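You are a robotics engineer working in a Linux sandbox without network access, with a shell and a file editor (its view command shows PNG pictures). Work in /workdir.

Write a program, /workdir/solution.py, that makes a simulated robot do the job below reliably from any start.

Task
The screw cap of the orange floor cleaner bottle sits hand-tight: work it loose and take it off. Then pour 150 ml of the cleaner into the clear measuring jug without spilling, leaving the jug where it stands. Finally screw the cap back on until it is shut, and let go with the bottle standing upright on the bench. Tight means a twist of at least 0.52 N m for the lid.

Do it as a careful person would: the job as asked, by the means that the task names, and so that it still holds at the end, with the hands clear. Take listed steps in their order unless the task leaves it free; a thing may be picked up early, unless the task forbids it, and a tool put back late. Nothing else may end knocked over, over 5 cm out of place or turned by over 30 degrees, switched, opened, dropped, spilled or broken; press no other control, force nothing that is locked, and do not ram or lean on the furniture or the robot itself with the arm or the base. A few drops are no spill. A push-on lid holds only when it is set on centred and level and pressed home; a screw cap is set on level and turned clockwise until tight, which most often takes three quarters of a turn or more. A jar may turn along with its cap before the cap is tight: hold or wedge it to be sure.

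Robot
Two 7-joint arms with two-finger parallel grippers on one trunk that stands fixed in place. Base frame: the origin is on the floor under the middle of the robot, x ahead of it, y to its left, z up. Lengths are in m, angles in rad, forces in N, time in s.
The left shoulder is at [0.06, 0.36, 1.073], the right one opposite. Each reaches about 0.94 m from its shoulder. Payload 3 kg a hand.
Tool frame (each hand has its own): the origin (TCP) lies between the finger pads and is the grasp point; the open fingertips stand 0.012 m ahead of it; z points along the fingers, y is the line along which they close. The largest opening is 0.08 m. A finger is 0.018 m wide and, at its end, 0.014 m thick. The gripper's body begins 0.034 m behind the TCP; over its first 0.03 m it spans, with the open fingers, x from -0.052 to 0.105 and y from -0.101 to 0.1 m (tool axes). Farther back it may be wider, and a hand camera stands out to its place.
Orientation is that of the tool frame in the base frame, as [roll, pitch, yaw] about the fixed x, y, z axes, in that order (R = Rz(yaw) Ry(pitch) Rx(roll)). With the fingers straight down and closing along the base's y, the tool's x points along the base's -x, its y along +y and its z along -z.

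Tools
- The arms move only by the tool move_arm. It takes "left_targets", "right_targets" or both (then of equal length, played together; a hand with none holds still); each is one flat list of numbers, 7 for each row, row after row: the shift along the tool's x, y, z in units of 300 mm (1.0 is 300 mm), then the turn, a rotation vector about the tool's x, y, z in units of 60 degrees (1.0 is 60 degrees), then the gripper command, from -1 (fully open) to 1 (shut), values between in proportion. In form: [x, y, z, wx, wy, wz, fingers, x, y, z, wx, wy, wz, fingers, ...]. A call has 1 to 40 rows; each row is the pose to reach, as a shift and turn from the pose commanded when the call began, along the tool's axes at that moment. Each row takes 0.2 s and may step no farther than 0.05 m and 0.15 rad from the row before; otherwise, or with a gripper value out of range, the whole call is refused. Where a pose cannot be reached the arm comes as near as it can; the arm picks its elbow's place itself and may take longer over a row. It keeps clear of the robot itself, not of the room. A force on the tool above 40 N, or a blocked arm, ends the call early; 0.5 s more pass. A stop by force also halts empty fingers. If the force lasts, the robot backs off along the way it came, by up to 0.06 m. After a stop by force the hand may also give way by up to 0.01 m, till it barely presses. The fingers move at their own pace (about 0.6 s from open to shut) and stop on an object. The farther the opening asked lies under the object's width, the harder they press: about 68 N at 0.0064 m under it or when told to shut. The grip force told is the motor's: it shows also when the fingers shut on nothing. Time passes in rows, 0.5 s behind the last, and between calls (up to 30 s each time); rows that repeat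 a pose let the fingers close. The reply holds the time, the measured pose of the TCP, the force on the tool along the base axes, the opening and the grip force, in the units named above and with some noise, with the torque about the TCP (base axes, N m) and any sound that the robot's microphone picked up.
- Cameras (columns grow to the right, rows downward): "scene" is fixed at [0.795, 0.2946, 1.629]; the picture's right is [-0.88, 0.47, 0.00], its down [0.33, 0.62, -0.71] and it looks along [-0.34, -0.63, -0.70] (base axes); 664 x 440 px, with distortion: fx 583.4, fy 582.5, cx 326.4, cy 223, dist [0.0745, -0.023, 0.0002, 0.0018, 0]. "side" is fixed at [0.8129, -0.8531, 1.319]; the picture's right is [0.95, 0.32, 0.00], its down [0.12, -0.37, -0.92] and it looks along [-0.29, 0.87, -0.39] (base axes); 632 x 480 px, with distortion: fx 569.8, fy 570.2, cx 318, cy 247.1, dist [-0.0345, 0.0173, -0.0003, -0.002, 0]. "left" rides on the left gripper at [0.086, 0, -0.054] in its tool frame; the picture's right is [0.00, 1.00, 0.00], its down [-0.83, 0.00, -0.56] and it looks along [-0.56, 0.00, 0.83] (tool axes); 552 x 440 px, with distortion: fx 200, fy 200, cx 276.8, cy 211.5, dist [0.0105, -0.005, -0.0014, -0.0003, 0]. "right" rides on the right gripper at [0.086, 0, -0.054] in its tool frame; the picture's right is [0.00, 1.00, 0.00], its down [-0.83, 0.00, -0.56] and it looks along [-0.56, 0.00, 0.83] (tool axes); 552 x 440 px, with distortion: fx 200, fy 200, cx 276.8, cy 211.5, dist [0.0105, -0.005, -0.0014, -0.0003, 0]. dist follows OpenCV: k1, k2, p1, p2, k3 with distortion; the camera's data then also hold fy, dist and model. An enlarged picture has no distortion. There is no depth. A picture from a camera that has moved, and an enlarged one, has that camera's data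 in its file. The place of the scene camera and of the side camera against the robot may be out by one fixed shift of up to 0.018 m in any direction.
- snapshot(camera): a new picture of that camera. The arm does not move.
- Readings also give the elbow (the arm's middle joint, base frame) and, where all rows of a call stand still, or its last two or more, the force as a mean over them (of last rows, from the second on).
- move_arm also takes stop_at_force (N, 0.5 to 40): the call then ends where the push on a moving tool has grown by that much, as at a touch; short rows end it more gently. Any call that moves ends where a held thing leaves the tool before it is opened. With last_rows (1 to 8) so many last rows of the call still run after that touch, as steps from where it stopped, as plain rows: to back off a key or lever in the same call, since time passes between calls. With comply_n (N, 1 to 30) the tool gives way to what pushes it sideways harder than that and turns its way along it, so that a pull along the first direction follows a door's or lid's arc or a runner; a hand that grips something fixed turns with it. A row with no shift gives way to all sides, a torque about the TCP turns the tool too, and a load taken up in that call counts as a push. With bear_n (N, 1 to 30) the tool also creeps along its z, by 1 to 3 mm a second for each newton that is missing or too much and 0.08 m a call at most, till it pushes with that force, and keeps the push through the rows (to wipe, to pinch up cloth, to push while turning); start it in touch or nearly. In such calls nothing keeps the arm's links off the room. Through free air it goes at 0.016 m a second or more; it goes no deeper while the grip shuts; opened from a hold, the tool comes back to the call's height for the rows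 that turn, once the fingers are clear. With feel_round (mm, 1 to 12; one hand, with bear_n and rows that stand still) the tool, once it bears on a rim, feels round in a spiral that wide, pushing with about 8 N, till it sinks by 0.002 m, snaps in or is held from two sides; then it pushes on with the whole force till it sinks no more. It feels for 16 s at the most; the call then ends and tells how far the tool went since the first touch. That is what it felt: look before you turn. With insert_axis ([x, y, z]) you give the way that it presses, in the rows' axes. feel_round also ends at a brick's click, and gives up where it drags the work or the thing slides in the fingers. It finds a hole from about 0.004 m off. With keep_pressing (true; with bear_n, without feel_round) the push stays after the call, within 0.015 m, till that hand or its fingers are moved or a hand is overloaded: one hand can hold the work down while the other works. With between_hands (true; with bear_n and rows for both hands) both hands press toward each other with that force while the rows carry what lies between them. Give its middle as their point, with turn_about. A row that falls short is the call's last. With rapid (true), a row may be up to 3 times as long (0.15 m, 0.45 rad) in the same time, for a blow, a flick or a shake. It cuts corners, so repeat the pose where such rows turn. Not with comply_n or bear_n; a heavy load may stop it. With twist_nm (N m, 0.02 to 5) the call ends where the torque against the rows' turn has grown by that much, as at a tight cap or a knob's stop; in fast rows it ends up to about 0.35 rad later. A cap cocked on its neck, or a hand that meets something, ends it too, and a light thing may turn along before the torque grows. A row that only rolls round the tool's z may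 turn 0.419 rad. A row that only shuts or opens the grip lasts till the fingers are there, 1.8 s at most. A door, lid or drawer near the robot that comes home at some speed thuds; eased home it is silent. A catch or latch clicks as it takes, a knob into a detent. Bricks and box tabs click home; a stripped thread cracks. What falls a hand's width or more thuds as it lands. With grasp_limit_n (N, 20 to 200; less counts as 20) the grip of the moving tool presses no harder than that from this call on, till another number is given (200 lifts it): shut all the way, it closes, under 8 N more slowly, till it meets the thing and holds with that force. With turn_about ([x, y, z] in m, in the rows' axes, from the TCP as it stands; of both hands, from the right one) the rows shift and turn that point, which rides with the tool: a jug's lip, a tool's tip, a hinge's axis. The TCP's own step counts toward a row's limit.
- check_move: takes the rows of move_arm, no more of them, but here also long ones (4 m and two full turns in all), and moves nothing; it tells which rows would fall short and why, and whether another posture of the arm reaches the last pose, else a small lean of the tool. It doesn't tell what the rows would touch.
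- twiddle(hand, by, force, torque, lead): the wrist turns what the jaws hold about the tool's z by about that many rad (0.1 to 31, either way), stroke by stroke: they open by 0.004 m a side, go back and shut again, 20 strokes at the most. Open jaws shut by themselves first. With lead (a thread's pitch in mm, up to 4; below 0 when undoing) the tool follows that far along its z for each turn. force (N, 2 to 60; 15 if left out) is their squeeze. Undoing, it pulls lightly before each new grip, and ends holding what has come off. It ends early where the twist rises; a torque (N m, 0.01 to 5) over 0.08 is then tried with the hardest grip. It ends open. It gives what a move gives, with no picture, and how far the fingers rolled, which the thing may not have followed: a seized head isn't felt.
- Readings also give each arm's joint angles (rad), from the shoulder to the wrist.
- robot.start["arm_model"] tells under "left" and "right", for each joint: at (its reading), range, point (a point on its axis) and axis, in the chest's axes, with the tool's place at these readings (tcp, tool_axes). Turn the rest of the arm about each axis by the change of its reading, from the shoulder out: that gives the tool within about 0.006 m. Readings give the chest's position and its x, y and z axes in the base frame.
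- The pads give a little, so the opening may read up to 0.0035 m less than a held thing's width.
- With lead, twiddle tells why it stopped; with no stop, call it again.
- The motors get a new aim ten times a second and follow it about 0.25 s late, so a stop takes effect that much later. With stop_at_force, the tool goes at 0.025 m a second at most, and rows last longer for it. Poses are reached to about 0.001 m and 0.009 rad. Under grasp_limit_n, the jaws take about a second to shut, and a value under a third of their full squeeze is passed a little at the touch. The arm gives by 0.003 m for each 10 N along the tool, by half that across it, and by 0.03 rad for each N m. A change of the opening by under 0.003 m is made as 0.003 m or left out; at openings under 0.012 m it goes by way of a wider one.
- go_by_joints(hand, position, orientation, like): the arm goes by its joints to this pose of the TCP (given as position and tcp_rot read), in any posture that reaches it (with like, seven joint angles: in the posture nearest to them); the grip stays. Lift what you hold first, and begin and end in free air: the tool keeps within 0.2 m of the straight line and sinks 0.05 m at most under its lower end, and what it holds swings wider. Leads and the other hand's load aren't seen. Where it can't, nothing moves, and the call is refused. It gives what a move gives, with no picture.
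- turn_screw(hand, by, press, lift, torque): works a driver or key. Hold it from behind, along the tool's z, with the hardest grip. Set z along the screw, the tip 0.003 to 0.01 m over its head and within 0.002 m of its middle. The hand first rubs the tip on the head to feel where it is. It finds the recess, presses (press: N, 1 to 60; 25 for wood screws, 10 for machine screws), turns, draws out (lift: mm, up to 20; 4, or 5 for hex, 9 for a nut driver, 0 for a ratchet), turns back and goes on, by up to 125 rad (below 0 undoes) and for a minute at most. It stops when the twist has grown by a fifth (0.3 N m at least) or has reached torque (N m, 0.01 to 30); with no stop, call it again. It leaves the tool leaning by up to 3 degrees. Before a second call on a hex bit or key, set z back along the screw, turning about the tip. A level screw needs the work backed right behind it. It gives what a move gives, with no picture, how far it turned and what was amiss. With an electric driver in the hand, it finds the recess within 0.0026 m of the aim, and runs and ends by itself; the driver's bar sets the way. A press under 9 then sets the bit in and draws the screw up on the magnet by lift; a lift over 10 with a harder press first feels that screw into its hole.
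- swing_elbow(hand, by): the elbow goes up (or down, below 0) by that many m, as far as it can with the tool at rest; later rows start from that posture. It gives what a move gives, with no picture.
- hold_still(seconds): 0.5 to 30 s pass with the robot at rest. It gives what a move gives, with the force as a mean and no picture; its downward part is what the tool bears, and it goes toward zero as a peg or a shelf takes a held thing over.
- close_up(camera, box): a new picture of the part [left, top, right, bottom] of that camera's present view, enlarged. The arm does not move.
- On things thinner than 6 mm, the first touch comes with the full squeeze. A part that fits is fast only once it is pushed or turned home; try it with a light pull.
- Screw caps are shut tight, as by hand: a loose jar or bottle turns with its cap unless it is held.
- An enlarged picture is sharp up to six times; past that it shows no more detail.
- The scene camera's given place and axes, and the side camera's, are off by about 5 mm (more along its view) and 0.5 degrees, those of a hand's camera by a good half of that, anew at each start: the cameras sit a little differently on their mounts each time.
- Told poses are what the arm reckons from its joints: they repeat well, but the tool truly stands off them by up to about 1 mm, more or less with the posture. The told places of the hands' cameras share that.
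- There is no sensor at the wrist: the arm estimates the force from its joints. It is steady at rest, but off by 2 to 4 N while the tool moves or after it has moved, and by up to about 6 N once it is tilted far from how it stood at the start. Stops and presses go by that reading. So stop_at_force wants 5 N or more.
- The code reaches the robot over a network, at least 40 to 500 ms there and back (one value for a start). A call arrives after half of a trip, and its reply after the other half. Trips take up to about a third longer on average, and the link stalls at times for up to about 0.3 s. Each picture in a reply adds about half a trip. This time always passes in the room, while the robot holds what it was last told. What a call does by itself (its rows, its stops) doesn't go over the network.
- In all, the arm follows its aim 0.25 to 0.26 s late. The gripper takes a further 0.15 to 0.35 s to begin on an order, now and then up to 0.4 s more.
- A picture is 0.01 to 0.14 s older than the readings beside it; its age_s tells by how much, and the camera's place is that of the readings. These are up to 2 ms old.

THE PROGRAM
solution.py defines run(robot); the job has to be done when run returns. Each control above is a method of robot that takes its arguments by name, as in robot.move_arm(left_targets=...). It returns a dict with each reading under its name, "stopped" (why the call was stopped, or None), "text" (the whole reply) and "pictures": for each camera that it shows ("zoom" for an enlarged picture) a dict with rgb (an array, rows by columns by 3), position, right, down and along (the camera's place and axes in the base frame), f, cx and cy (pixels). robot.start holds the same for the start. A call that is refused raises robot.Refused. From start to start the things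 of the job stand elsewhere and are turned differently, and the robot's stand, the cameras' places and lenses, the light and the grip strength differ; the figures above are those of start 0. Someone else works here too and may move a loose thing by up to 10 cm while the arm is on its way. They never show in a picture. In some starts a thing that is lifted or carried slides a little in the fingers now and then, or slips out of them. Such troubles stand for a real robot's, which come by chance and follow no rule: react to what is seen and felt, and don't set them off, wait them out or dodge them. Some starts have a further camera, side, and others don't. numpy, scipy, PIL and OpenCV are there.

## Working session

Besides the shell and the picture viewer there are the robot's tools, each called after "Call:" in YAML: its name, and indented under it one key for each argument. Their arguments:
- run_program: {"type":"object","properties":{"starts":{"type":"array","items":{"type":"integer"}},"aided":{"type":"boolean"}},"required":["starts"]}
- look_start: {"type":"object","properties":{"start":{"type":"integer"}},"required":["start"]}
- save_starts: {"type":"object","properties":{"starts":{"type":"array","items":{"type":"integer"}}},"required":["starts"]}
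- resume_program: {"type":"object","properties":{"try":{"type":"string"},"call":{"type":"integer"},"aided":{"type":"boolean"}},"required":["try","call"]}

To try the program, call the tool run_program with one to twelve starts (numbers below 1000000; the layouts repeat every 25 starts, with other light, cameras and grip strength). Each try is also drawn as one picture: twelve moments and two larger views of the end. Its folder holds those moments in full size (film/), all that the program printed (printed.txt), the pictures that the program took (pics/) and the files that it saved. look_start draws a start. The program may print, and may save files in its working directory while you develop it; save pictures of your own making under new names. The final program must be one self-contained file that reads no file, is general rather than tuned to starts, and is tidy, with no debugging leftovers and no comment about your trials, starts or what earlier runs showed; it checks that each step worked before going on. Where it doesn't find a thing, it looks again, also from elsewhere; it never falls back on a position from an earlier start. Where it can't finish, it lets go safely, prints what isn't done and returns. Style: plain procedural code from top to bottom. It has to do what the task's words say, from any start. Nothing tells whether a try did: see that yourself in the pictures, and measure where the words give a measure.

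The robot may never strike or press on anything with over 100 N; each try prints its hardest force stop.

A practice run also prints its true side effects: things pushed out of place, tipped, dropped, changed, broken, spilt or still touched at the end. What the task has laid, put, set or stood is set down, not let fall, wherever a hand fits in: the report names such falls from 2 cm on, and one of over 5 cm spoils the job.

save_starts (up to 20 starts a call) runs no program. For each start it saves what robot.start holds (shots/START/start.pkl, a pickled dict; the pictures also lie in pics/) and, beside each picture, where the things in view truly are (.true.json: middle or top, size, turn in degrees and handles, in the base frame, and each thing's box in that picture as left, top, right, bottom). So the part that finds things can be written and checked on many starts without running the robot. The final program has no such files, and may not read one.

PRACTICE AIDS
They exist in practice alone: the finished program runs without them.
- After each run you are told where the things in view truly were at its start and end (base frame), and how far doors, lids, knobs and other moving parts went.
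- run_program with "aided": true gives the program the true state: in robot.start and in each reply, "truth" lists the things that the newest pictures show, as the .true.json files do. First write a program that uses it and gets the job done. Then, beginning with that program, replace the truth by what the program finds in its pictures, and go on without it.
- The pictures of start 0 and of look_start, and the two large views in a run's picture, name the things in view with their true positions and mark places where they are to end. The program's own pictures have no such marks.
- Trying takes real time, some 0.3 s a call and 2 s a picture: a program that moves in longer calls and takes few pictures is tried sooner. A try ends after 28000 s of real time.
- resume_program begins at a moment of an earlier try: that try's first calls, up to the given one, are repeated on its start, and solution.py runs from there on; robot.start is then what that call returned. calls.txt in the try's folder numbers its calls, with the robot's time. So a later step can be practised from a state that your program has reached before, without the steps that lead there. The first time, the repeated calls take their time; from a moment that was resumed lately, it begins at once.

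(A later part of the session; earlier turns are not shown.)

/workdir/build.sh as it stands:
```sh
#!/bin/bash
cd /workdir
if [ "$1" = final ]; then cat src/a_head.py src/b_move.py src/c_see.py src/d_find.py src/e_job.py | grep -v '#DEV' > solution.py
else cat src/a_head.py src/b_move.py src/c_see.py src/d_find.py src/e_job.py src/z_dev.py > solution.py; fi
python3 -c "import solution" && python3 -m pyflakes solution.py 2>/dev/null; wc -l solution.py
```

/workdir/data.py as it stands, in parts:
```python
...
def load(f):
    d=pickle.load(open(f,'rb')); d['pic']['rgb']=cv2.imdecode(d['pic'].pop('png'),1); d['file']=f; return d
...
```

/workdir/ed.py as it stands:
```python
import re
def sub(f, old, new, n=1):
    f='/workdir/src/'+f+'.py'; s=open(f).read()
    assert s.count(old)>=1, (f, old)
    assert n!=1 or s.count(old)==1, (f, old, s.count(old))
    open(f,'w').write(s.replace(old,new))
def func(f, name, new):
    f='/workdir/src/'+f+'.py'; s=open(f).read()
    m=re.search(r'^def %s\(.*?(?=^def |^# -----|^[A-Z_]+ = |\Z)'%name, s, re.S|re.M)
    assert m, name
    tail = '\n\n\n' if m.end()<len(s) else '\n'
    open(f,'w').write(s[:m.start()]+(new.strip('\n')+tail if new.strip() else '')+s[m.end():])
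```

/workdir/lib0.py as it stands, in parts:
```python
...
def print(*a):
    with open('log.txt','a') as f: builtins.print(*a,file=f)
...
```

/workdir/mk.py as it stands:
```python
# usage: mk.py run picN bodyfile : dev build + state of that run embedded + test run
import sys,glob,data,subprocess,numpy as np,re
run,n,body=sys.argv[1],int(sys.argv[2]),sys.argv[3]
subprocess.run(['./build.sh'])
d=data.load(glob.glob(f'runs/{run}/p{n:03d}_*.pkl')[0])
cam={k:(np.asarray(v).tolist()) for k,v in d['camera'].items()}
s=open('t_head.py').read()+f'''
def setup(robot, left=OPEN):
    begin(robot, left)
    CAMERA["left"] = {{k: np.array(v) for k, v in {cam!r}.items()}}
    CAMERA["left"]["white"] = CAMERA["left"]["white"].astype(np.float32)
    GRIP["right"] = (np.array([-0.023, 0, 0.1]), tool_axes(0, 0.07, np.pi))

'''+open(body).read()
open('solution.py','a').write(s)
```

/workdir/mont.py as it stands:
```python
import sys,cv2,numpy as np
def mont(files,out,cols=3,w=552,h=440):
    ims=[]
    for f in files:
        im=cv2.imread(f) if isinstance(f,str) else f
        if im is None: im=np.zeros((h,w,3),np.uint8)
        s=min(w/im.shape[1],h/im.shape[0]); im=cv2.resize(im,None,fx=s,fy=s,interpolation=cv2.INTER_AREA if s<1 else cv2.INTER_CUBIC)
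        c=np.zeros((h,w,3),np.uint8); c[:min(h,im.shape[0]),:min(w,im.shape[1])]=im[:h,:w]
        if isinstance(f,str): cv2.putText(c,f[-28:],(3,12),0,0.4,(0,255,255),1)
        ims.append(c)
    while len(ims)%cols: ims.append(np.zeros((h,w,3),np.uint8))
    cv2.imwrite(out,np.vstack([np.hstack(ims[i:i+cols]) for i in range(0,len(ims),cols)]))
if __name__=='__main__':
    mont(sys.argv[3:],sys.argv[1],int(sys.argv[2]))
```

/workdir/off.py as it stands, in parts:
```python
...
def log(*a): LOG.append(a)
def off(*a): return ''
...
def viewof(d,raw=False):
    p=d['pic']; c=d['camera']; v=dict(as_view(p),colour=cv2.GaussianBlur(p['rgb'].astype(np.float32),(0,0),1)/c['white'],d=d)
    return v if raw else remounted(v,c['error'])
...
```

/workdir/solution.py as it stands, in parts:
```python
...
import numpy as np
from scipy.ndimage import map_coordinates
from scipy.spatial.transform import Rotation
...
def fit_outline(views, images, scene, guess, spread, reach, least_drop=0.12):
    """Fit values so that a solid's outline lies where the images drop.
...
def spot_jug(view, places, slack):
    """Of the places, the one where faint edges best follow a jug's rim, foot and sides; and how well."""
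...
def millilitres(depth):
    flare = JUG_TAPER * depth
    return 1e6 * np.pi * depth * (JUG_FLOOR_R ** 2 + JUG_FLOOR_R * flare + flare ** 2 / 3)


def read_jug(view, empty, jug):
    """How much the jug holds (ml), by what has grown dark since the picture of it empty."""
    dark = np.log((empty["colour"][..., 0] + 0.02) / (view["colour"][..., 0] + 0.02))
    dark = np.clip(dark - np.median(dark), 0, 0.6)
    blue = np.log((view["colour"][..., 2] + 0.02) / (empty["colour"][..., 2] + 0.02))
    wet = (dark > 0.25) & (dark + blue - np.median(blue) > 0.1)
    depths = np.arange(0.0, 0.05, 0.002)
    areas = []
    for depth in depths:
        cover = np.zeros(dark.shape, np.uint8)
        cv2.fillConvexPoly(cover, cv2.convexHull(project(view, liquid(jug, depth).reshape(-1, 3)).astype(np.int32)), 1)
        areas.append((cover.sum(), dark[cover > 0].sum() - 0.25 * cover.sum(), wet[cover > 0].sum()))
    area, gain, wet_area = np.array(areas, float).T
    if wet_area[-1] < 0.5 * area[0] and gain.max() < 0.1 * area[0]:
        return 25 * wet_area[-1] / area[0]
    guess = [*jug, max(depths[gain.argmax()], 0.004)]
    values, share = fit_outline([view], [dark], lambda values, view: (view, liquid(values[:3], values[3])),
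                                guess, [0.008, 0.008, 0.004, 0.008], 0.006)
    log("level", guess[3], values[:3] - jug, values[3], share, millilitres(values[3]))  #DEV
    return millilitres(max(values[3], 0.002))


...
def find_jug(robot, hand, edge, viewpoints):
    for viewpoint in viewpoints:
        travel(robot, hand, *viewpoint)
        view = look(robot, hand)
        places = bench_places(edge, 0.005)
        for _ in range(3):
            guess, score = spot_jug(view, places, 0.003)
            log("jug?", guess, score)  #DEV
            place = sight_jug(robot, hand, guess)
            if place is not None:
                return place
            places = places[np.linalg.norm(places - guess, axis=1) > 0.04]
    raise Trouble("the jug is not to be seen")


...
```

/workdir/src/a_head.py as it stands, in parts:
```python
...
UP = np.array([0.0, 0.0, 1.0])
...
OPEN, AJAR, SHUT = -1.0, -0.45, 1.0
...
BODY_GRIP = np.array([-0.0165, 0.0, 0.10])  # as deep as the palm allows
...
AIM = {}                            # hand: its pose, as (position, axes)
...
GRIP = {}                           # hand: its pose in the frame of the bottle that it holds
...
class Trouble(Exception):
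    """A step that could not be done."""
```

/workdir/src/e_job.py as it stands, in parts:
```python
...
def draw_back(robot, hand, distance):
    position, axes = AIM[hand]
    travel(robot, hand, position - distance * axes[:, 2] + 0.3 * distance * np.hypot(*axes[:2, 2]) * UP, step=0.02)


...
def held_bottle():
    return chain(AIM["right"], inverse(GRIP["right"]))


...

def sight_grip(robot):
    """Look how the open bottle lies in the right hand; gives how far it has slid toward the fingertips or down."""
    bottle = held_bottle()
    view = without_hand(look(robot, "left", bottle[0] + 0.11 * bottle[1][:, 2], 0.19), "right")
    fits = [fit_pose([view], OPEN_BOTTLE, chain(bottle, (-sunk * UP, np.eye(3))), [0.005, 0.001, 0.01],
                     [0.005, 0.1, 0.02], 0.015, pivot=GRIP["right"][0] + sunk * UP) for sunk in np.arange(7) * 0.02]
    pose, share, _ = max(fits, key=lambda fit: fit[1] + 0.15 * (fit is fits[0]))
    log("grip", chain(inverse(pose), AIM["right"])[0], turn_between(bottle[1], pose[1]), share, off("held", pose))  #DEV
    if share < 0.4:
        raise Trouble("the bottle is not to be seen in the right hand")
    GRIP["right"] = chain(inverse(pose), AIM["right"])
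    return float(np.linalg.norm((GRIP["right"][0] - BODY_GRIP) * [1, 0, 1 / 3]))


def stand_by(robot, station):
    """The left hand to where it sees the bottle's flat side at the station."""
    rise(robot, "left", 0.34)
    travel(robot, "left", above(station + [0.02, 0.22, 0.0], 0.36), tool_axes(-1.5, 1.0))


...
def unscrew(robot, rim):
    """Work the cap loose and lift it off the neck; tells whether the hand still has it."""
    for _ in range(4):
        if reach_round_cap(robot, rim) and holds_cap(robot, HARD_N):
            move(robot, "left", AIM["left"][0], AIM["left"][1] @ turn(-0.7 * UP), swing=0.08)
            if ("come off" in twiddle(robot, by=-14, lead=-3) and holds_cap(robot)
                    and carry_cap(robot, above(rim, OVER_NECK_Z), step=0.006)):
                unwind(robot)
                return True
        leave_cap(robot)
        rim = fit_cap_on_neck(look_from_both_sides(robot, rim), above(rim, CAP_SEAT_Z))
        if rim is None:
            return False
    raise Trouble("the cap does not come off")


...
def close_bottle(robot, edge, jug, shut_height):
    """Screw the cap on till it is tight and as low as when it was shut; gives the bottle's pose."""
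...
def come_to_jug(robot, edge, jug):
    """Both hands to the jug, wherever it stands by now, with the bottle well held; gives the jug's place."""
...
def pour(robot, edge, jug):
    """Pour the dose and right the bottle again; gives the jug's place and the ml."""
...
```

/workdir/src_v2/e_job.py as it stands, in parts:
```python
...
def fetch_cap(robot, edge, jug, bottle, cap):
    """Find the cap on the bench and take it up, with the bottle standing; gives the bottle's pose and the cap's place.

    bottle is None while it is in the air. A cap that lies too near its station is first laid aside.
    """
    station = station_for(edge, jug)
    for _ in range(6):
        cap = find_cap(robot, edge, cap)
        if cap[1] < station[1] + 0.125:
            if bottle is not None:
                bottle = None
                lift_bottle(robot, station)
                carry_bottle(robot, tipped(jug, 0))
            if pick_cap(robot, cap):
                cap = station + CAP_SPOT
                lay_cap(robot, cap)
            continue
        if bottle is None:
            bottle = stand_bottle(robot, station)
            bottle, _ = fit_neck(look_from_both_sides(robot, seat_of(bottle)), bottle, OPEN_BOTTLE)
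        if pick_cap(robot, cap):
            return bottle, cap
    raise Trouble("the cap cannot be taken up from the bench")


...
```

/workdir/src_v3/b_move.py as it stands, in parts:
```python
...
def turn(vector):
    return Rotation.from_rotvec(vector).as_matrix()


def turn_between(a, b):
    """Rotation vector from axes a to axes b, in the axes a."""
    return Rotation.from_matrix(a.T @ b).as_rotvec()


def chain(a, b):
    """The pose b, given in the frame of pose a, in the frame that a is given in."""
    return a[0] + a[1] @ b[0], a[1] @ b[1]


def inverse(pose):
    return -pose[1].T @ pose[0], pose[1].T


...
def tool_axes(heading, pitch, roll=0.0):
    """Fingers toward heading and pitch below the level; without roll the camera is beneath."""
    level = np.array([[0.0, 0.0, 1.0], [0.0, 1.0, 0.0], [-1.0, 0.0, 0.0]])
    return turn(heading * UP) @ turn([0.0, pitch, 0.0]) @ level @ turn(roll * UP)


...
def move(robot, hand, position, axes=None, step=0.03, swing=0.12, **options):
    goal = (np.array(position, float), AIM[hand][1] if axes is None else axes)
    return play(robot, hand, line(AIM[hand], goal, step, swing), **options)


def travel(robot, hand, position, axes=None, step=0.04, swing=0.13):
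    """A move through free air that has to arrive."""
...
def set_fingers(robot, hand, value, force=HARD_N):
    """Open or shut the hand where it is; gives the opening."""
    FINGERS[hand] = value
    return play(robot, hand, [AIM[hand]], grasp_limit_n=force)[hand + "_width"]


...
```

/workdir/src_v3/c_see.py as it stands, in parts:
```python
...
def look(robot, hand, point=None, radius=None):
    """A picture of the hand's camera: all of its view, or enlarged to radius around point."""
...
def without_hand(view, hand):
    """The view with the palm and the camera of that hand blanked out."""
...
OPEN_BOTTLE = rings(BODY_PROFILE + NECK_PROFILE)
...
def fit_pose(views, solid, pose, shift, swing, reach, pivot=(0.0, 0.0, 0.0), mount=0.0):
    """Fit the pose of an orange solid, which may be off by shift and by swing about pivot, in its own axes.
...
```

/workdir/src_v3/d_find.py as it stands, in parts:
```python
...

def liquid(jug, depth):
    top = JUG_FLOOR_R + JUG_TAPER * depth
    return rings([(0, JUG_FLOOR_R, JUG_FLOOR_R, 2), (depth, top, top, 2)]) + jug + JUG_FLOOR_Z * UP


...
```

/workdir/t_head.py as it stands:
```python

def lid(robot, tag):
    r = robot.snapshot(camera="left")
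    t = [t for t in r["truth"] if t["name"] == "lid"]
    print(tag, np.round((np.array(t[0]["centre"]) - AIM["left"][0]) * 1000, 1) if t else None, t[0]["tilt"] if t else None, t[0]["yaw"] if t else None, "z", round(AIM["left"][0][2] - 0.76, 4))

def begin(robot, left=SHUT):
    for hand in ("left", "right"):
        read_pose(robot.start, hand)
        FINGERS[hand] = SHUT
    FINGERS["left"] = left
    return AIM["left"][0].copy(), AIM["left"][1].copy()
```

View /workdir/v/a.png

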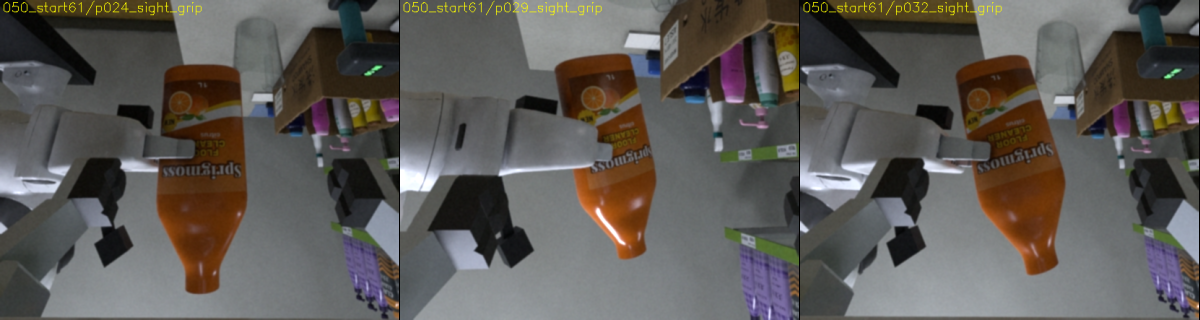

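```bash
cd /workdir; cat > /tmp/e.py <<'E'
from ed import *
func('e_job','sight_grip','''def sight_grip(robot):
    """Look how the open bottle lies in the right hand; gives how far it has slid or swung there, as a length."""
    position, axes = AIM["left"]
    for _ in range(3):
        bottle = held_bottle()
        view = without_hand(look(robot, "left", bottle[0] + 0.11 * bottle[1][:, 2], 0.19), "right")
        pose, share = fit_held_bottle(view, bottle, GRIP["right"][0])
        log("grip", chain(inverse(pose), AIM["right"])[0], turn_between(bottle[1], pose[1]), share, off("held", pose))  #DEV
        if share > 0.4:
            break
        move(robot, "left", AIM["left"][0] + 0.04 * UP - 0.03 * axes[:, 2])
    else:
        raise Trouble("the bottle is not to be seen in the right hand")
    if AIM["left"][0] is not position:
        travel(robot, "left", position, axes)
    GRIP["right"] = chain(inverse(pose), AIM["right"])
    swung = turn_between(tool_axes(0.0, 0.0, np.pi), GRIP["right"][1])
    return float(np.linalg.norm(np.r_[(GRIP["right"][0] - BODY_GRIP) * [1, 0, 1 / 3], 0.05 * swung]))
''')
sub('d_find','def liquid(jug','''def fit_held_bottle(view, bottle, grip):
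    """The open bottle's pose, and how well it fits; it may have sunk in the fingers or swung about grip."""
    fits = []
    for swing in (0.0, 0.2, -0.2, 0.4, -0.4):
        for sunk in np.arange(7) * 0.02:
            spin, pivot = turn([0.0, swing, 0.0]), grip + sunk * UP
            pose, share, _ = fit_pose([view], OPEN_BOTTLE, chain(bottle, (grip - spin @ pivot, spin)),
                                      [0.005, 0.001, 0.01], [0.005, 0.1, 0.02], 0.015, pivot=pivot)
            if share > 0.8:
                return pose, share
            fits.append((pose, share))
    return max(fits, key=lambda fit: fit[1] + 0.15 * (fit is fits[0]))


def liquid(jug''')
E
PYTHONPATH=. python3 /tmp/e.py
cat > g2.py <<'E'
from off import *
import time,sys,re,collections
from multiprocessing import Pool
def one(a):
    f,seed=a; R=np.random.default_rng(seed)
    d=data.load(f); AIM.update(d['aim']); v=without_hand(viewof(d),'right')
    G=(BODY_GRIP,tool_axes(0,0,np.pi)); b=chain(AIM['right'],inverse(G))
    t=time.time(); ref,s0=fit_held_bottle(v,b,G[0]); t0=time.time()-t
    tr=d['truth'].get('floor cleaner bottle'); e0=np.linalg.norm(ref[0]+0.124*ref[1][:,2]-tr['centre']) if 'floor cleaner bottle' in d['fresh'] else np.nan
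    Gt=chain(inverse(ref),AIM['right'])
    sw,sk,sx=R.uniform(-.2,.45),R.uniform(0,0.06)*(R.random()<.5),R.uniform(0,0.02)
    Gp=(Gt[0]+[sx,0,-sk],turn([0,sw,0])@Gt[1])
    t=time.time(); p,s=fit_held_bottle(v,chain(AIM['right'],inverse(Gp)),Gp[0]); t1=time.time()-t
    return f,d['caller'],s0,e0,t0,sw,sk,sx,s,np.linalg.norm(p[0]+.124*p[1][:,2]-ref[0]-.124*ref[1][:,2]),np.linalg.norm(turn_between(p[1],ref[1])),t1
if __name__=='__main__':
    fs=sorted(glob.glob('runs/04[2-9]*/p*sight_grip.pkl')+glob.glob('runs/05*/p*sight_grip.pkl'))[::4]+['runs/050_start61/p029_sight_grip.pkl','runs/050_start61/p032_sight_grip.pkl']
    out=Pool(4).map(one,[(f,i) for i,f in enumerate(fs)])
    for o in out:
        if o[2]<0.75 or o[3]>0.006 or o[9]>0.005 or o[10]>0.04 or '050_start61' in o[0]: print(o[0][5:-15],o[1][:10],np.round(o[2:],3))
    print(len(out),np.percentile([o[2] for o in out],[0,5,25,50]),np.mean([o[4] for o in out]),np.max([o[11] for o in out]))
E
nproc; time python3 g2.py
```

```text
2
042_start34/p051 tip_till_i [ 0.919  0.005  0.071 -0.144  0.     0.012  0.884  0.005  0.056  0.073]
042_start34/p063 tip_till_i [0.958 0.004 0.072 0.413 0.    0.002 0.837 0.003 0.283 0.069]
042_start4/p047 tip_till_i [0.763 0.007 1.844 0.013 0.059 0.016 0.787 0.002 0.009 1.868]
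042_start4/p059 tip_till_i [0.866 0.006 0.054 0.366 0.    0.016 0.861 0.004 0.02  0.462]
042_start55/p059 tip_till_i [ 0.905  0.004  0.061 -0.018  0.028  0.01   0.906  0.006  0.013  0.061]
042_start61/p062 tip_till_i [0.868 0.004 0.056 0.02  0.    0.019 0.821 0.006 0.049 0.06 ]
042_start70/p051 tip_till_i [ 0.845  0.005  0.061 -0.12   0.015  0.019  0.847  0.007  0.024  0.06 ]
042_start74/p042 tip_till_i [0.809 0.006 0.062 0.052 0.    0.014 0.804 0.004 0.025 0.136]
042_start74/p054 tip_till_i [0.827 0.006 0.446 0.036 0.036 0.012 0.803 0.008 0.028 0.061]
043_start76/p045 tip_till_i [ 0.761  0.003  1.901 -0.193  0.043  0.019  0.778  0.005  0.013  2.075]
043_start76/p057 tip_till_i [ 0.847  0.005  0.057 -0.055  0.031  0.012  0.864  0.006  0.016  0.064]
043_start77/p056 tip_till_i [0.878 0.005 0.063 0.001 0.053 0.004 0.873 0.005 0.019 0.065]
043_start77/p068 tip_till_i [0.899 0.006 0.064 0.182 0.05  0.008 0.883 0.003 0.015 0.063]
043_start78/p051 tip_till_i [0.866 0.003 0.056 0.164 0.06  0.01  0.84  0.005 0.012 0.117]
043_start85/p063 tip_till_i [0.933 0.003 0.05  0.12  0.018 0.02  0.932 0.008 0.044 0.051]
043_start87/p059 tip_till_i [0.889 0.003 0.067 0.072 0.    0.017 0.902 0.006 0.017 0.063]
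043_start89/p045 tip_till_i [0.839 0.004 0.051 0.448 0.051 0.02  0.865 0.006 0.006 0.521]
043_start91/p066 tip_till_i [0.862 0.004 0.059 0.171 0.047 0.01  0.85  0.006 0.017 0.066]
043_start92/p042 tip_till_i [ 0.746  0.002  1.826 -0.016  0.     0.006  0.75   0.     0.012  1.671]
043_start94/p062 tip_till_i [0.88  0.003 0.054 0.238 0.    0.02  0.883 0.007 0.033 0.403]
043_start96/p048 tip_till_i [0.901 0.003 0.065 0.413 0.    0.012 0.921 0.006 0.016 0.499]
043_start96/p060 tip_till_i [ 0.921  0.004  0.068 -0.096  0.     0.006  0.927  0.003  0.053  0.062]
043_start97/p044 tip_till_i [0.801 0.006 0.162 0.215 0.059 0.01  0.801 0.003 0.004 0.208]
043_start97/p068 tip_till_i [0.91  0.004 0.056 0.222 0.    0.015 0.883 0.008 0.052 0.406]
049_start61/p062 tip_till_i [ 0.901  0.002  0.057 -0.159  0.013  0.018  0.891  0.007  0.02   0.054]
049_start85/p060 tip_till_i [ 0.958  0.002  0.056 -0.107  0.     0.018  0.912  0.01   0.084  0.048]
049_start91/p054 tip_till_i [0.902 0.007 0.056 0.358 0.017 0.013 0.859 0.002 0.026 0.048]
050_start32/p060 tip_till_i [ 0.84   0.007  0.055 -0.186  0.     0.019  0.86   0.006  0.02   0.049]
050_start61/p023 lift_bottl [0.994 0.001 0.057 0.315 0.004 0.002 0.988 0.    0.004 0.053]
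050_start89/p060 tip_till_i [ 0.897  0.002  0.031 -0.153  0.     0.016  0.83   0.008  0.065  0.032]
050_start94/p053 tip_till_i [0.745 0.004 0.895 0.266 0.    0.005 0.77  0.    0.012 0.748]
050_start61/p029 come_to_ju [0.963 0.002 0.239 0.312 0.    0.019 0.96  0.001 0.004 0.198]
050_start61/p032 stand_bott [ 0.969  0.002  0.567 -0.133  0.     0.005  0.961  0.     0.005  0.03 ]
172 [0.7452 0.7786 0.8589 0.9211] 0.17681984568751136 2.07532000541687
real	0m21.240s
user	0m39.869s
sys	0m0.395s
```

```bash
cd /workdir; cat > /tmp/gd.py <<'E'
import re,glob,numpy as np
from scipy.spatial.transform import Rotation as R
for f in sorted(glob.glob('runs/04[239]*/log.txt')+glob.glob('runs/05*/log.txt')):
    acc=R.identity(); mx=[];mr=[];big=False
    for l in open(f):
        if l.startswith('R') and 'w=0.07' in l or l.startswith('R') and 'w=0.08' in l: acc=R.identity()
        m=re.match(r'# \d+ grip (\[.*?\]) (\[.*?\]) (\S+)',l)
        if m:
            acc=acc*R.from_rotvec(eval(m[2]))
            p=np.array(eval(m[1]))-[-0.0165,0,0.1]; d=np.linalg.norm(p*[1,0,1/3]); r=acc.magnitude()
            mx.append(d); mr.append(np.hypot(d,0.05*r))
    if mx: print(f[5:-8],np.round([max(mx[:4]),max(mr[:4]),max(mx),max(mr)],4))
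E
python3 /tmp/gd.py
```

```text
042_start34 [0.0069 0.0074 0.0122 0.013 ]
042_start4 [0.0101 0.0105 0.0131 0.0155]
042_start50 [0.0106 0.0107 0.0106 0.0107]
042_start55 [0.0005 0.0015 0.002  0.0025]
042_start56 [0.0041 0.0046 0.0124 0.0142]
042_start57 [0.0011 0.0015 0.0024 0.0027]
042_start61 [0.0089 0.0089 0.0089 0.0089]
042_start63 [0.0019 0.002  0.0023 0.0023]
042_start70 [0.0007 0.0011 0.0021 0.0028]
042_start74 [0.0084 0.009  0.0165 0.0189]
043_start76 [0.0014 0.0017 0.0059 0.0061]
043_start77 [0.0017 0.002  0.0092 0.0095]
043_start78 [0.002  0.0023 0.0043 0.0049]
043_start83 [0.0024 0.0024 0.0024 0.0024]
043_start85 [0.0024 0.0024 0.0027 0.003 ]
043_start87 [0.0107 0.0107 0.0107 0.0107]
043_start89 [0.0017 0.0018 0.0017 0.0018]
043_start91 [0.001  0.0013 0.0073 0.0077]
043_start92 [0.0025 0.0034 0.0027 0.0037]
043_start94 [0.0047 0.0056 0.0093 0.0105]
043_start96 [0.0037 0.0039 0.0037 0.0039]
043_start97 [0.0022 0.0026 0.0035 0.0035]
049_start23 [0.0012 0.0013 0.0034 0.0034]
049_start32 [0.0025 0.0028 0.0116 0.0118]
049_start50 [0.0019 0.0019 0.0019 0.0019]
049_start61 [0.0091 0.0092 0.0091 0.0092]
049_start85 [0.0025 0.0025 0.0025 0.0025]
049_start91 [0.0168 0.0169 0.0177 0.0226]
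050_start32 [0.0077 0.0088 0.0152 0.0171]
050_start61 [0.0049 0.0073 0.0122 0.0189]
050_start7 [0.0006 0.0011 0.0014 0.0015]
050_start76 [0.0009 0.0012 0.0141 0.0159]
050_start89 [0.0015 0.0016 0.0016 0.0018]
050_start94 [0.0017 0.0023 0.0043 0.0047]
```

```bash
cd /workdir; grep -n "holds_body\|GENTLE\|grasp_limit" src_v1/*.py | cut -c1-170 | head -20; for f in runs/0[0-3]*/log.txt; do if head -1 $f | grep -q "t=0"; then echo -n "$(basename $(dirname $f)):$(grep -c 'ODD regrip\|ODD slid' $f) "; fi; done; echo;  for f in runs/0[45]*/log.txt; do if head -1 $f | grep -q "t=0"; then echo -n "$(basename $(dirname $f)):$(grep -c 'ODD regrip\|ODD slid' $f) "; fi; done
```

```text
011_start0:0 012_start0:0 012_start3:0 012_start4:0 014_start11:0 014_start5:0 014_start6:0 014_start7:0 014_start8:0 014_start9:0 018_start1:0 018_start17:0 018_start18:0 018_start2:0 018_start21:0 018_start5:0 018_start8:0 018_start9:0 031_start1:0 031_start10:0 031_start12:0 031_start13:0 031_start17:0 031_start21:0 031_start5:0 031_start8:0 032_start14:0 032_start15:0 032_start16:0 032_start19:0 032_start20:0 032_start22:0 032_start23:0 032_start24:0 039_start15:0 039_start16:0 039_start17:0 039_start19:0 039_start2:0 039_start23:0 039_start3:0 039_start4:0 
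040_start31:0 040_start32:0 040_start34:0 040_start36:0 040_start37:0 040_start4:1 040_start43:0 040_start50:1 040_start55:0 040_start68:0 042_start34:0 042_start4:1 042_start50:2 042_start55:0 042_start56:0 042_start57:0 042_start61:1 042_start63:0 042_start70:0 042_start74:0 043_start76:0 043_start77:0 043_start78:0 043_start83:0 043_start85:0 043_start87:1 043_start89:0 043_start91:0 043_start92:0 043_start94:0 043_start96:0 043_start97:0 049_start23:0 049_start32:0 049_start50:0 049_start61:1 049_start85:0 049_start91:1 050_start32:0 050_start61:0 050_start7:0 050_start76:1 050_start89:0 050_start94:0 
```

```bash
cd /workdir; ls src_v1 src_v2 src_v3; grep -n "grasp_limit\|GENTLE\|HARD" src_v*/* | cut -c1-190 | head -40; ls runs | tr '\n' ' '
```

```text
src_v1:
a_head.py
aided.py
b_move.py
c_see.py
d_find.py
e_job.py
z_dev.py

src_v2:
a_head.py
aided.py
b_move.py
c_see.py
d_find.py
e_job.py
z_dev.py

src_v3:
a_head.py
aided.py
b_move.py
c_see.py
d_find.py
e_job.py
z_dev.py
src_v2/a_head.py:39:GENTLE_N, HARD_N = 25, 200
src_v2/b_move.py:112:def set_fingers(robot, hand, value, force=HARD_N):
src_v2/b_move.py:115:    return play(robot, hand, [AIM[hand]], grasp_limit_n=force)[hand + "_width"]
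src_v2/b_move.py:118:def holds_cap(robot, force=GENTLE_N):
src_v2/e_job.py:162:        if seen is not None and apart(seen[0], position) < 0.008 and holds_cap(robot, HARD_N):
src_v2/e_job.py:347:        if reach_round_cap(robot, rim) and holds_cap(robot, HARD_N):
src_v3/a_head.py:39:GENTLE_N, HARD_N = 30, 200
src_v3/b_move.py:114:def set_fingers(robot, hand, value, force=HARD_N):
src_v3/b_move.py:117:    return play(robot, hand, [AIM[hand]], grasp_limit_n=force)[hand + "_width"]
src_v3/b_move.py:120:def holds_cap(robot, force=GENTLE_N):
src_v3/b_move.py:124:def holds_body(robot, force=GENTLE_N):
src_v3/e_job.py:226:            and still_there(robot, bottle) and holds_body(robot, HARD_N)):
src_v3/e_job.py:321:        grip_anew(robot, GENTLE_N)
src_v3/e_job.py:378:        if reach_round_cap(robot, rim) and holds_cap(robot, HARD_N):
src_v3/e_job.py:511:    bottle = grip_anew(robot, HARD_N)
src_v3/e_job.py:526:            holds_body(robot, HARD_N)
003_start10 004_start10 005_start10 006_start10 007_start10 008_start10 009_start10 010_start1 010_start2 011_start0 012_start0 012_start3 012_start4 013_start4 014_start11 014_start5 014_start6 014_start7 014_start8 014_start9 015_start5 016_start5 017_start5 018_start1 018_start17 018_start18 018_start2 018_start21 018_start5 018_start8 018_start9 019_start5 020_start5 021_start17 022_start17 023_start17 024_start17 025_start8 026_start5 027_start21 028_start5 029_start5 030_start5 031_start1 031_start10 031_start12 031_start13 031_start17 031_start21 031_start5 031_start8 032_start14 032_start15 032_start16 032_start19 032_start20 032_start22 032_start23 032_start24 033_start15 034_start15 035_start15 036_start15 037_start15 038_start15 039_start15 039_start16 039_start17 039_start19 039_start2 039_start23 039_start3 039_start4 040_start31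 040_start32 040_start34 040_start36 040_start37 040_start4 040_start43 040_start50 040_start55 040_start68 041_start50 042_start34 042_start4 042_start50 042_start55 042_start56 042_start57 042_start61 042_start63 042_start70 042_start74 043_start76 043_start77 043_start78 043_start83 043_start85 043_start87 043_start89 043_start91 043_start92 043_start94 043_start96 043_start97 044_start85 045_start85 046_start85 047_start91 048_start50 049_start23 049_start32 049_start50 049_start61 049_start85 049_start91 050_start32 050_start61 050_start7 050_start76 050_start89 050_start94 
```

```bash
cd /workdir; cat > /tmp/e.py <<'E'
from ed import *
func('e_job','sight_grip','''def sight_grip(robot):
    """Look how the open bottle lies in the right hand; gives how far it has slid or swung there, as a length."""
    bottle = held_bottle()
    position, axes = AIM["left"]
    for higher in (0.0, 0.04, 0.08):
        if higher:
            move(robot, "left", position + higher * (UP - 0.7 * axes[:, 2]))
        view = without_hand(look(robot, "left", bottle[0] + 0.11 * bottle[1][:, 2], 0.19), "right")
        pose, share = fit_held_bottle(view, bottle, GRIP["right"][0])
        log("grip", chain(inverse(pose), AIM["right"])[0], turn_between(bottle[1], pose[1]), share, off("held", pose))  #DEV
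        if share > 0.4:
            break
    else:
        raise Trouble("the bottle is not to be seen in the right hand")
    if higher:
        travel(robot, "left", position, axes)
    GRIP["right"] = chain(inverse(pose), AIM["right"])
    swung = turn_between(tool_axes(0.0, 0.0, np.pi), GRIP["right"][1])
    return float(np.linalg.norm(np.r_[(GRIP["right"][0] - BODY_GRIP) * [1, 0, 1 / 3], 0.03 * swung]))
''')
sub('e_job','''    for _ in range(4):
        jug = come_to_jug(robot, edge, jug)''','''    for _ in range(6):
        jug = come_to_jug(robot, edge, jug)''')
E
PYTHONPATH=. python3 /tmp/e.py; awk '$2>198 && $2<203' runs/050_start61/calls.txt; grep -m1 edge runs/050_start61/log.txt; cat > /tmp/body.py <<'E'
def run(robot):
    setup(robot, OPEN)
    GRIP["right"] = (np.array([-0.0205, 0.0015, 0.1021]), turn([0, -0.04, 0]) @ tool_axes(0, 0, np.pi))
    edge, jug = 0.554, np.array([0.758, 0.002, 0.76])
    jug, poured = pour(robot, edge, jug)
    print(poured)
    close_bottle(robot, edge, jug, 0.9885)
    set_fingers(robot, "right", OPEN)
    draw_back(robot, "right", 0.12)
E
python3 mk.py 050_start61 28 /tmp/body.py
```

```text
106 198.7 s move_arm
107 201.1 s move_arm
108 201.4 s close_up
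109 201.9 s close_up
# 1 edge 0.554
1297 solution.py
```

Call:
resume_program:
  try: "050_start61"
  call: 107
  aided: true

```text
start 61: the program ran to its end; ended at 635 s after 242 calls; force stops 0; side effects: none; picture: runs/051_start61/film.png
truly, at the start (base frame, m): floor cleaner bottle middle [0.641, 0.308, 0.884], turned -115.0 degrees; measuring jug middle [0.764, -0.008, 0.832], turned -60.0 degrees; lid middle [0.641, 0.308, 0.999], turned -115.0 degrees
truly, at the end (base frame, m): floor cleaner bottle middle [0.646, 0.232, 0.884], turned 178.0 degrees; measuring jug middle [0.764, -0.008, 0.832], turned -60.0 degrees; lid middle [0.646, 0.232, 1.0], turned 84.0 degrees; returned shampoo flip lid middle [0.865, 0.385, 0.945], turned to -0.0 degrees (shut 0.0, open 150.0); returned shampoo bottle middle [0.865, 0.385, 0.85], turned -90.0 degrees; hand scanner middle [0.94, 0.14, 0.844], turned 90.0 degrees; scanner trigger middle [0.942, 0.14, 0.866], slid to -0.0 (shut 0.0, open 0.005); print key middle [0.945, 0.459, 0.846], slid to -0.0 (shut 0.0, open 0.002)
truly, parts that move: returned shampoo flip lid turns from 0 (shut) to 150 (open) degrees: -0 at the start, -0 to -0 on the way, -0 at the end; blue shampoo flip lid turns from 0 (shut) to 150 (open) degrees: -0 at the start, -0 to -0 on the way, -0 at the end; print key slides from 0 (shut) to 2 (open) mm: -0 at the start, -0 to -0 on the way, -0 at the end; printer power key slides from 0 (shut) to 2 (open) mm: -0 at the start, -0 to -0 on the way, -0 at the end; scanner trigger slides from 0 (shut) to 5 (open) mm: -0 at the start, -0 to -0 on the way, -0 at the end; printer lid turns from 0 (shut) to 105 (open) degrees: -0 at the start, -0 to -0 on the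 way, -0 at the end; pink shampoo flip lid turns from 0 (shut) to 150 (open) degrees: -0 at the start, -0 to -0 on the way, -0 at the end; pink shampoo flip lid turns from 0 (shut) to 150 (open) degrees: -0 at the start, -0 to -0 on the way, -0 at the end
150.36341461429552
```

```bash
cd /workdir; cut -c1-170 runs/051_start61/log.txt | head -50
```

```text
L t=201 p=[0.6947, 0.2513, 1.1192] F=[-0.2, 1.1, 0.7] Tz=-0.20 w=0.0797 q=[-0.2, 0.2, 0.2, 1.8, 0.7, 1.1, -1.6] 
R t=201 p=[0.7027, -0.0785, 1.0825] F=[1.4, -1.9, -6.3] Tz=0.04 w=0.0566 q=[0.5, 0.4, 0.2, 2.0, -2.0, 1.2, -0.7] 
R t=202 p=[0.7023, -0.0781, 1.0816] F=[1.2, -1.4, -7.4] Tz=0.07 w=0.0566 q=[0.5, 0.4, 0.2, 2.0, -2.0, 1.3, -0.8] 
L t=203 p=[0.6942, 0.2523, 1.1202] F=[0.1, 0.5, -0.5] Tz=-0.24 w=0.0797 q=[-0.2, 0.2, 0.2, 1.8, 0.7, 1.1, -1.6] 
# 1 jug [0.758, 0.001, 0.76] 0.64 OFF [2.2, -5.3]
# 2 grip [-0.0374, 0.0021, 0.1056] [0.0025, 0.2786, 0.0048] 0.9676 OFF [1.5, -2.7, 1.0] yaw 1 tilt 16.0/16
# 2 ODD slid
L t=207 p=[0.6572, 0.4505, 1.1187] F=[0.2, 0.0, 0.3] Tz=-0.20 w=0.0797 q=[-0.4, 0.2, 0.1, 1.7, 0.5, 1.4, -2.0] 
R t=212 p=[0.6007, 0.2318, 1.0853] F=[1.6, 2.0, -8.1] Tz=-0.18 w=0.0566 q=[0.8, 0.7, 0.3, 1.5, -2.3, 1.5, -0.8] 
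R t=213 p=[0.6009, 0.2317, 1.0855] F=[1.7, 2.0, -8.2] Tz=-0.19 w=0.0566 q=[0.8, 0.7, 0.3, 1.5, -2.3, 1.5, -0.8] 
# 3 grip [-0.0369, 0.002, 0.1044] [-0.0003, 0.219, -0.0037] 0.9515 OFF [0.2, -2.4, 0.4] yaw -0 tilt 12.8/13
R t=215 p=[0.6023, 0.2316, 1.0806] F=[0.1, -1.0, -8.1] Tz=-0.08 w=0.0566 q=[0.9, 0.8, 0.2, 1.5, -2.4, 1.6, -0.7] 
R t=223 p=[0.6019, 0.232, 0.9993] F=[1.5, -0.5, -4.8] Tz=0.00 w=0.0566 q=[0.9, 1.0, 0.2, 1.4, -2.5, 1.7, -0.7] 
R t=232 p=[0.6021, 0.2314, 0.925] F=[0.4, -1.7, -5.4] Tz=0.26 w=0.0566 q=[0.9, 1.2, 0.2, 1.3, -2.5, 1.8, -0.7] 
R t=233 p=[0.6021, 0.2314, 0.925] F=[0.3, -1.7, -5.4] Tz=0.26 w=0.0566 q=[0.9, 1.2, 0.2, 1.3, -2.5, 1.8, -0.7] 
# 4 grip [-0.0372, 0.0011, 0.1046] [0.0006, 0.0039, 0.0056] 0.9559 OFF [0.3, -1.5, -0.7] yaw 0 tilt 0.2/0
R t=234 p=[0.6019, 0.2314, 0.9248] F=[0.9, -1.8, -6.2] Tz=0.23 w=0.0566 q=[0.9, 1.2, 0.2, 1.3, -2.5, 1.8, -0.7] 
R t=241 p=[0.6024, 0.2312, 0.8645] F=[1.4, -1.3, -3.9] Tz=0.08 w=0.0566 q=[0.9, 1.3, 0.1, 1.1, -2.4, 1.7, -0.6] stopped in row 30 (right hand): the force on the tool chan
R t=242 p=[0.6024, 0.2312, 0.8645] F=[1.3, -1.2, -4.4] Tz=0.07 w=0.0566 q=[0.9, 1.3, 0.1, 1.1, -2.4, 1.7, -0.6] 
# 5 grip [-0.0371, 0.0007, 0.1047] [0.0004, -0.0006, 0.0105] 0.9698 OFF [0.5, -1.1, -0.2] yaw 1 tilt 0.0/0
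L t=244 p=[0.6593, 0.4496, 1.1214] F=[0.1, -0.7, -0.1] Tz=-0.15 w=0.0797 q=[-0.4, 0.2, 0.1, 1.7, 0.5, 1.4, -1.9] 
R t=245 p=[0.6023, 0.2313, 0.8647] F=[0.9, -1.6, -2.9] Tz=0.10 w=0.0794 q=[0.9, 1.3, 0.1, 1.1, -2.4, 1.7, -0.6] 
# 6 bottle [0.64, 0.2306, 0.76] 0.0017 0.9382 OFF [-0.0, -0.4, 0.0] yaw 1 tilt 0.0/0
R t=251 p=[0.6173, 0.2306, 0.8594] F=[1.0, 0.0, -3.8] Tz=0.06 w=0.0794 q=[0.8, 1.1, 0.3, 1.3, -2.2, 1.3, -0.7] 
# 7 bottle [0.64, 0.23, 0.76] 0.0058 0.932 OFF [0.0, -1.0, 0.0] yaw 1 tilt 0.0/0
R t=254 p=[0.6233, 0.2295, 0.8604] F=[-0.6, 0.6, -2.3] Tz=-0.01 w=0.0794 q=[0.8, 1.1, 0.3, 1.3, -2.2, 1.3, -0.7] 
R t=257 p=[0.6232, 0.23, 0.8604] F=[0.2, 0.8, -2.0] Tz=0.01 w=0.0602 q=[0.8, 1.1, 0.3, 1.3, -2.2, 1.3, -0.7] 
R t=258 p=[0.6232, 0.2294, 0.8889] F=[-0.1, -0.6, -7.9] Tz=0.00 w=0.0602 q=[0.8, 1.0, 0.3, 1.4, -2.2, 1.3, -0.8] 
R t=260 p=[0.623, 0.2295, 0.8897] F=[-0.5, 0.5, -7.2] Tz=-0.11 w=0.0602 q=[0.8, 1.0, 0.3, 1.4, -2.2, 1.3, -0.8] 
# 8 grip [-0.0166, -0.0004, 0.1001] [0.0011, 0.0002, 0.0015] 0.9645 OFF [-0.3, -0.1, -0.4] yaw 0 tilt 0.3/0
R t=262 p=[0.6228, 0.2294, 0.9703] F=[0.2, 0.3, -8.2] Tz=-0.10 w=0.0602 q=[0.7, 0.9, 0.3, 1.5, -2.2, 1.3, -0.8] 
R t=263 p=[0.6229, 0.2294, 0.9699] F=[0.2, 0.3, -8.3] Tz=-0.10 w=0.0602 q=[0.7, 0.9, 0.3, 1.5, -2.2, 1.3, -0.8] 
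# 9 grip [-0.0165, 0.0006, 0.1002] [-0.0019, -0.0004, -0.0069] 0.9868 OFF [0.5, -1.2, -0.4] yaw -0 tilt 0.2/0
R t=266 p=[0.6233, 0.2293, 1.0799] F=[-0.7, -1.1, -8.8] Tz=0.09 w=0.0598 q=[0.7, 0.7, 0.4, 1.5, -2.1, 1.2, -1.0] 
R t=268 p=[0.6234, 0.2294, 1.08] F=[-0.7, -1.2, -8.8] Tz=0.11 w=0.0598 q=[0.7, 0.7, 0.4, 1.5, -2.1, 1.2, -1.0] 
# 10 grip [-0.0187, 0.0015, 0.1013] [0.0004, 0.023, -0.0092] 0.9935 OFF [0.6, -1.5, 0.3] yaw -1 tilt 1.4/1
R t=273 p=[0.7041, -0.0795, 1.0819] F=[0.5, -1.3, -7.1] Tz=0.13 w=0.0598 q=[0.4, 0.4, 0.2, 2.0, -2.1, 1.2, -0.8] 
L t=275 p=[0.6939, 0.2519, 1.1197] F=[0.5, 0.8, -0.6] Tz=-0.17 w=0.0797 q=[-0.2, 0.2, 0.2, 1.8, 0.7, 1.1, -1.6] 
# 11 jug [0.757, 0.001, 0.76] 0.639 OFF [1.2, -5.3]
# 12 grip [-0.0209, 0.002, 0.1003] [0.0013, -0.0017, 0.0131] 0.9584 OFF [1.8, -3.9, 0.7] yaw 0 tilt 0.3/0
L t=278 p=[0.6932, 0.2522, 0.9632] F=[-0.1, 0.9, 2.1] Tz=-0.57 w=0.0797 q=[-0.3, 0.4, 0.3, 2.0, 1.2, 1.0, -2.2] 
# 13 jug [0.759, -0.003, 0.76] 0.6532 OFF [3.2, -9.3]
R t=282 p=[0.6772, -0.1349, 1.0099] F=[3.1, 0.3, -6.5] Tz=-0.11 w=0.0598 q=[0.4, 0.4, 0.2, 2.2, -2.1, 1.3, -1.2] 
# 15 jug [0.759, -0.004, 0.76] 0.6439 OFF [3.2, -10.3]
# 16 grip [-0.02, 0.0023, 0.1027] [-0.0008, 0.0004, 0.0066] 0.9576 OFF [0.7, -3.1, -0.4] yaw 1 tilt 34.8/35
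R t=288 p=[0.6795, -0.1337, 0.9652] F=[1.8, 0.0, -7.6] Tz=-0.11 w=0.0598 q=[0.5, 0.5, 0.1, 2.1, -2.2, 1.3, -1.5] 
# 18 jug [0.759, -0.004, 0.76] 0.6356 OFF [3.2, -10.3]
# 19 grip [-0.0201, 0.0022, 0.1031] [0.0001, -0.0012, 0.0013] 0.9448 OFF [1.1, -2.7, 0.1] yaw 0 tilt 55.0/55
R t=293 p=[0.6788, -0.1367, 0.9533] F=[2.8, -1.8, -6.7] Tz=0.01 w=0.0598 q=[0.5, 0.5, 0.1, 2.1, -2.2, 1.3, -1.6] 
# 21 jug [0.759, -0.005, 0.76] 0.6701 OFF [3.2, -11.3]
```

View /workdir/runs/051_start61/film.png

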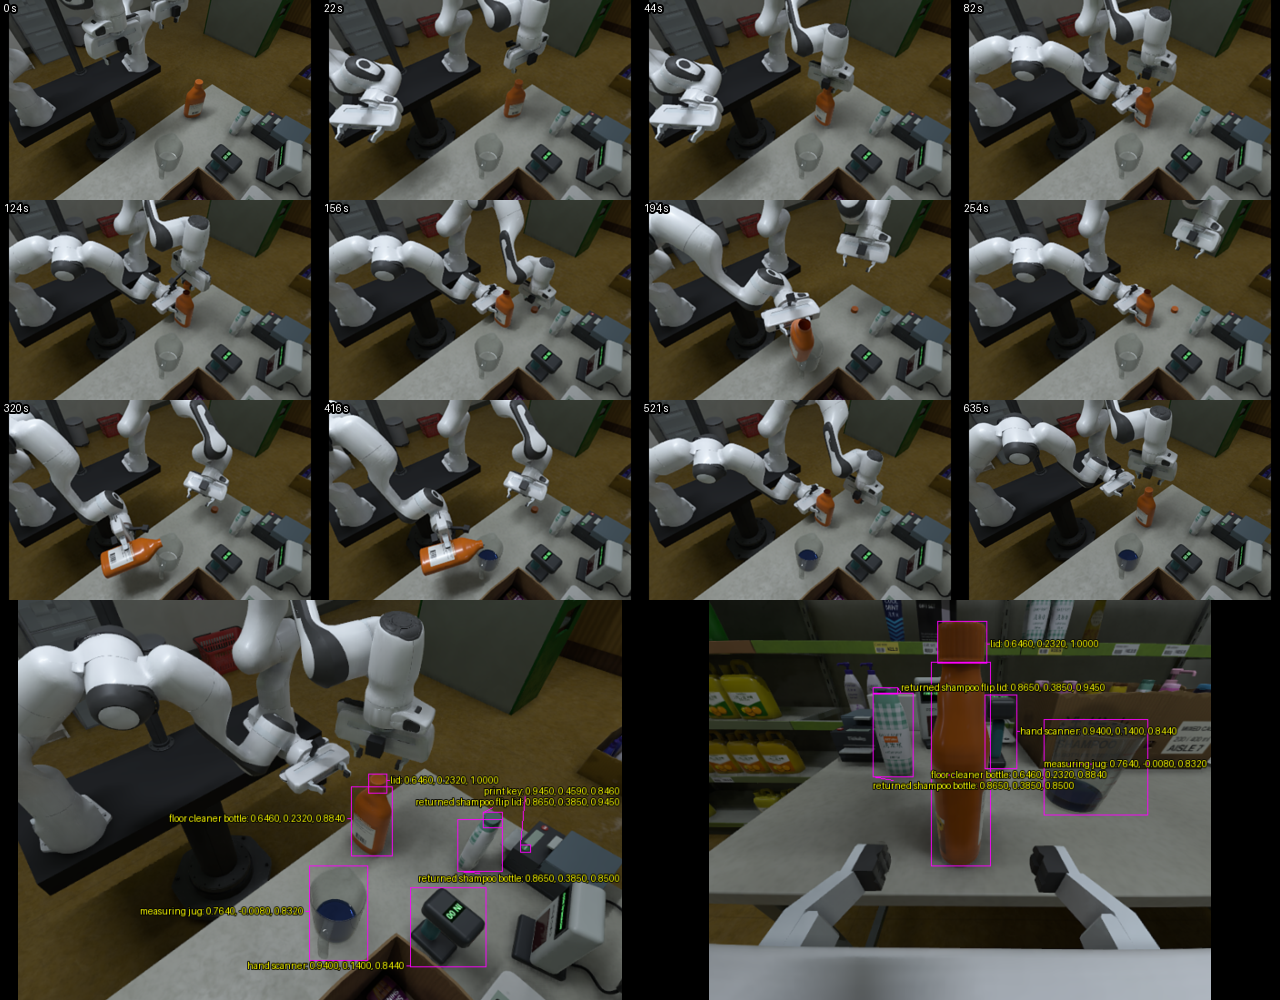

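```bash
cd /workdir; cat > /tmp/e.py <<'E'
from ed import *
sub('e_job','''            guess, score = spot_jug(view, places, 0.003)
            log("jug?", guess, score)  #DEV''','''            guess, _ = spot_jug(view, places, 0.003)
            log("jug?", guess, _)  #DEV''')
sub('d_find','''    values, share = fit_outline([view], [dark], lambda values, view: (view, liquid(values[:3], values[3])),
                                guess, [0.008, 0.008, 0.004, 0.008], 0.006)
    log("level", guess[3], values[:3] - jug, values[3], share, millilitres(values[3]))  #DEV''','''    values, _ = fit_outline([view], [dark], lambda values, view: (view, liquid(values[:3], values[3])),
                            guess, [0.008, 0.008, 0.004, 0.008], 0.006)
    log("level", guess[3], values[:3] - jug, values[3], _, millilitres(values[3]))  #DEV''')
E
PYTHONPATH=. python3 /tmp/e.py; ./build.sh final; cat > lint.py <<'E'
import ast,re
s=open('solution.py').read(); t=ast.parse(s)
allnames=[n.id for n in ast.walk(t) if isinstance(n,ast.Name) and isinstance(n.ctx,ast.Load)]
for n in t.body:
    if isinstance(n,(ast.FunctionDef,ast.ClassDef)):
        if n.name not in allnames and n.name!='run': print('unused func',n.name)
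    if isinstance(n,ast.FunctionDef):
        st={x.id for x in ast.walk(n) if isinstance(x,ast.Name) and isinstance(x.ctx,ast.Store)}|{a.arg for a in n.args.args}
        ld={x.id for x in ast.walk(n) if isinstance(x,ast.Name) and isinstance(x.ctx,ast.Load)}
        if st-ld-{'_'}: print(n.name,'unused',st-ld-{'_'})
    if isinstance(n,ast.Assign):
        for x in ast.walk(n):
            if isinstance(x,ast.Name) and isinstance(x.ctx,ast.Store) and x.id not in allnames: print('unused const',x.id)
import builtins
defined={n.name for n in ast.walk(t) if isinstance(n,(ast.FunctionDef,ast.ClassDef))}|{x.id for x in ast.walk(t) if isinstance(x,ast.Name) and isinstance(x.ctx,ast.Store)}|{a.arg for a in ast.walk(t) if isinstance(a,ast.arg)}|{'cv2','np','map_coordinates','Rotation','trouble'}|set(dir(builtins))
print('undefined',set(allnames)-defined)
L=s.split('\n')
for i,l in enumerate(L):
    if len(l)>120: print('long',i+1,len(l))
    if re.match(r'(def |class |# ------)',l) and not (L[i-1]=='' and (L[i-2]=='' and L[i-3]!='' or L[i-2].startswith('# -----'))): print('blank',i+1,l)
print(repr(s[-80:]))
E
python3 lint.py; grep -n -i "log(\|DEV\|truth\|open(" solution.py
```

```text
1232 solution.py
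undefined set()
long 1099 128
' jug))\n    print("Not done: " + ", ".join(undone) + "." if undone else "Done.")\n'
248:    return np.clip(np.log(red / green) - 2 * np.maximum(np.log(blue / green), 0), 0, 0.7)
380:    grey = np.log(view["colour"].mean(2) + 0.05)
479:    dark = np.log((empty["colour"][..., 0] + 0.02) / (view["colour"][..., 0] + 0.02))
481:    blue = np.log((view["colour"][..., 2] + 0.02) / (empty["colour"][..., 2] + 0.02))
```

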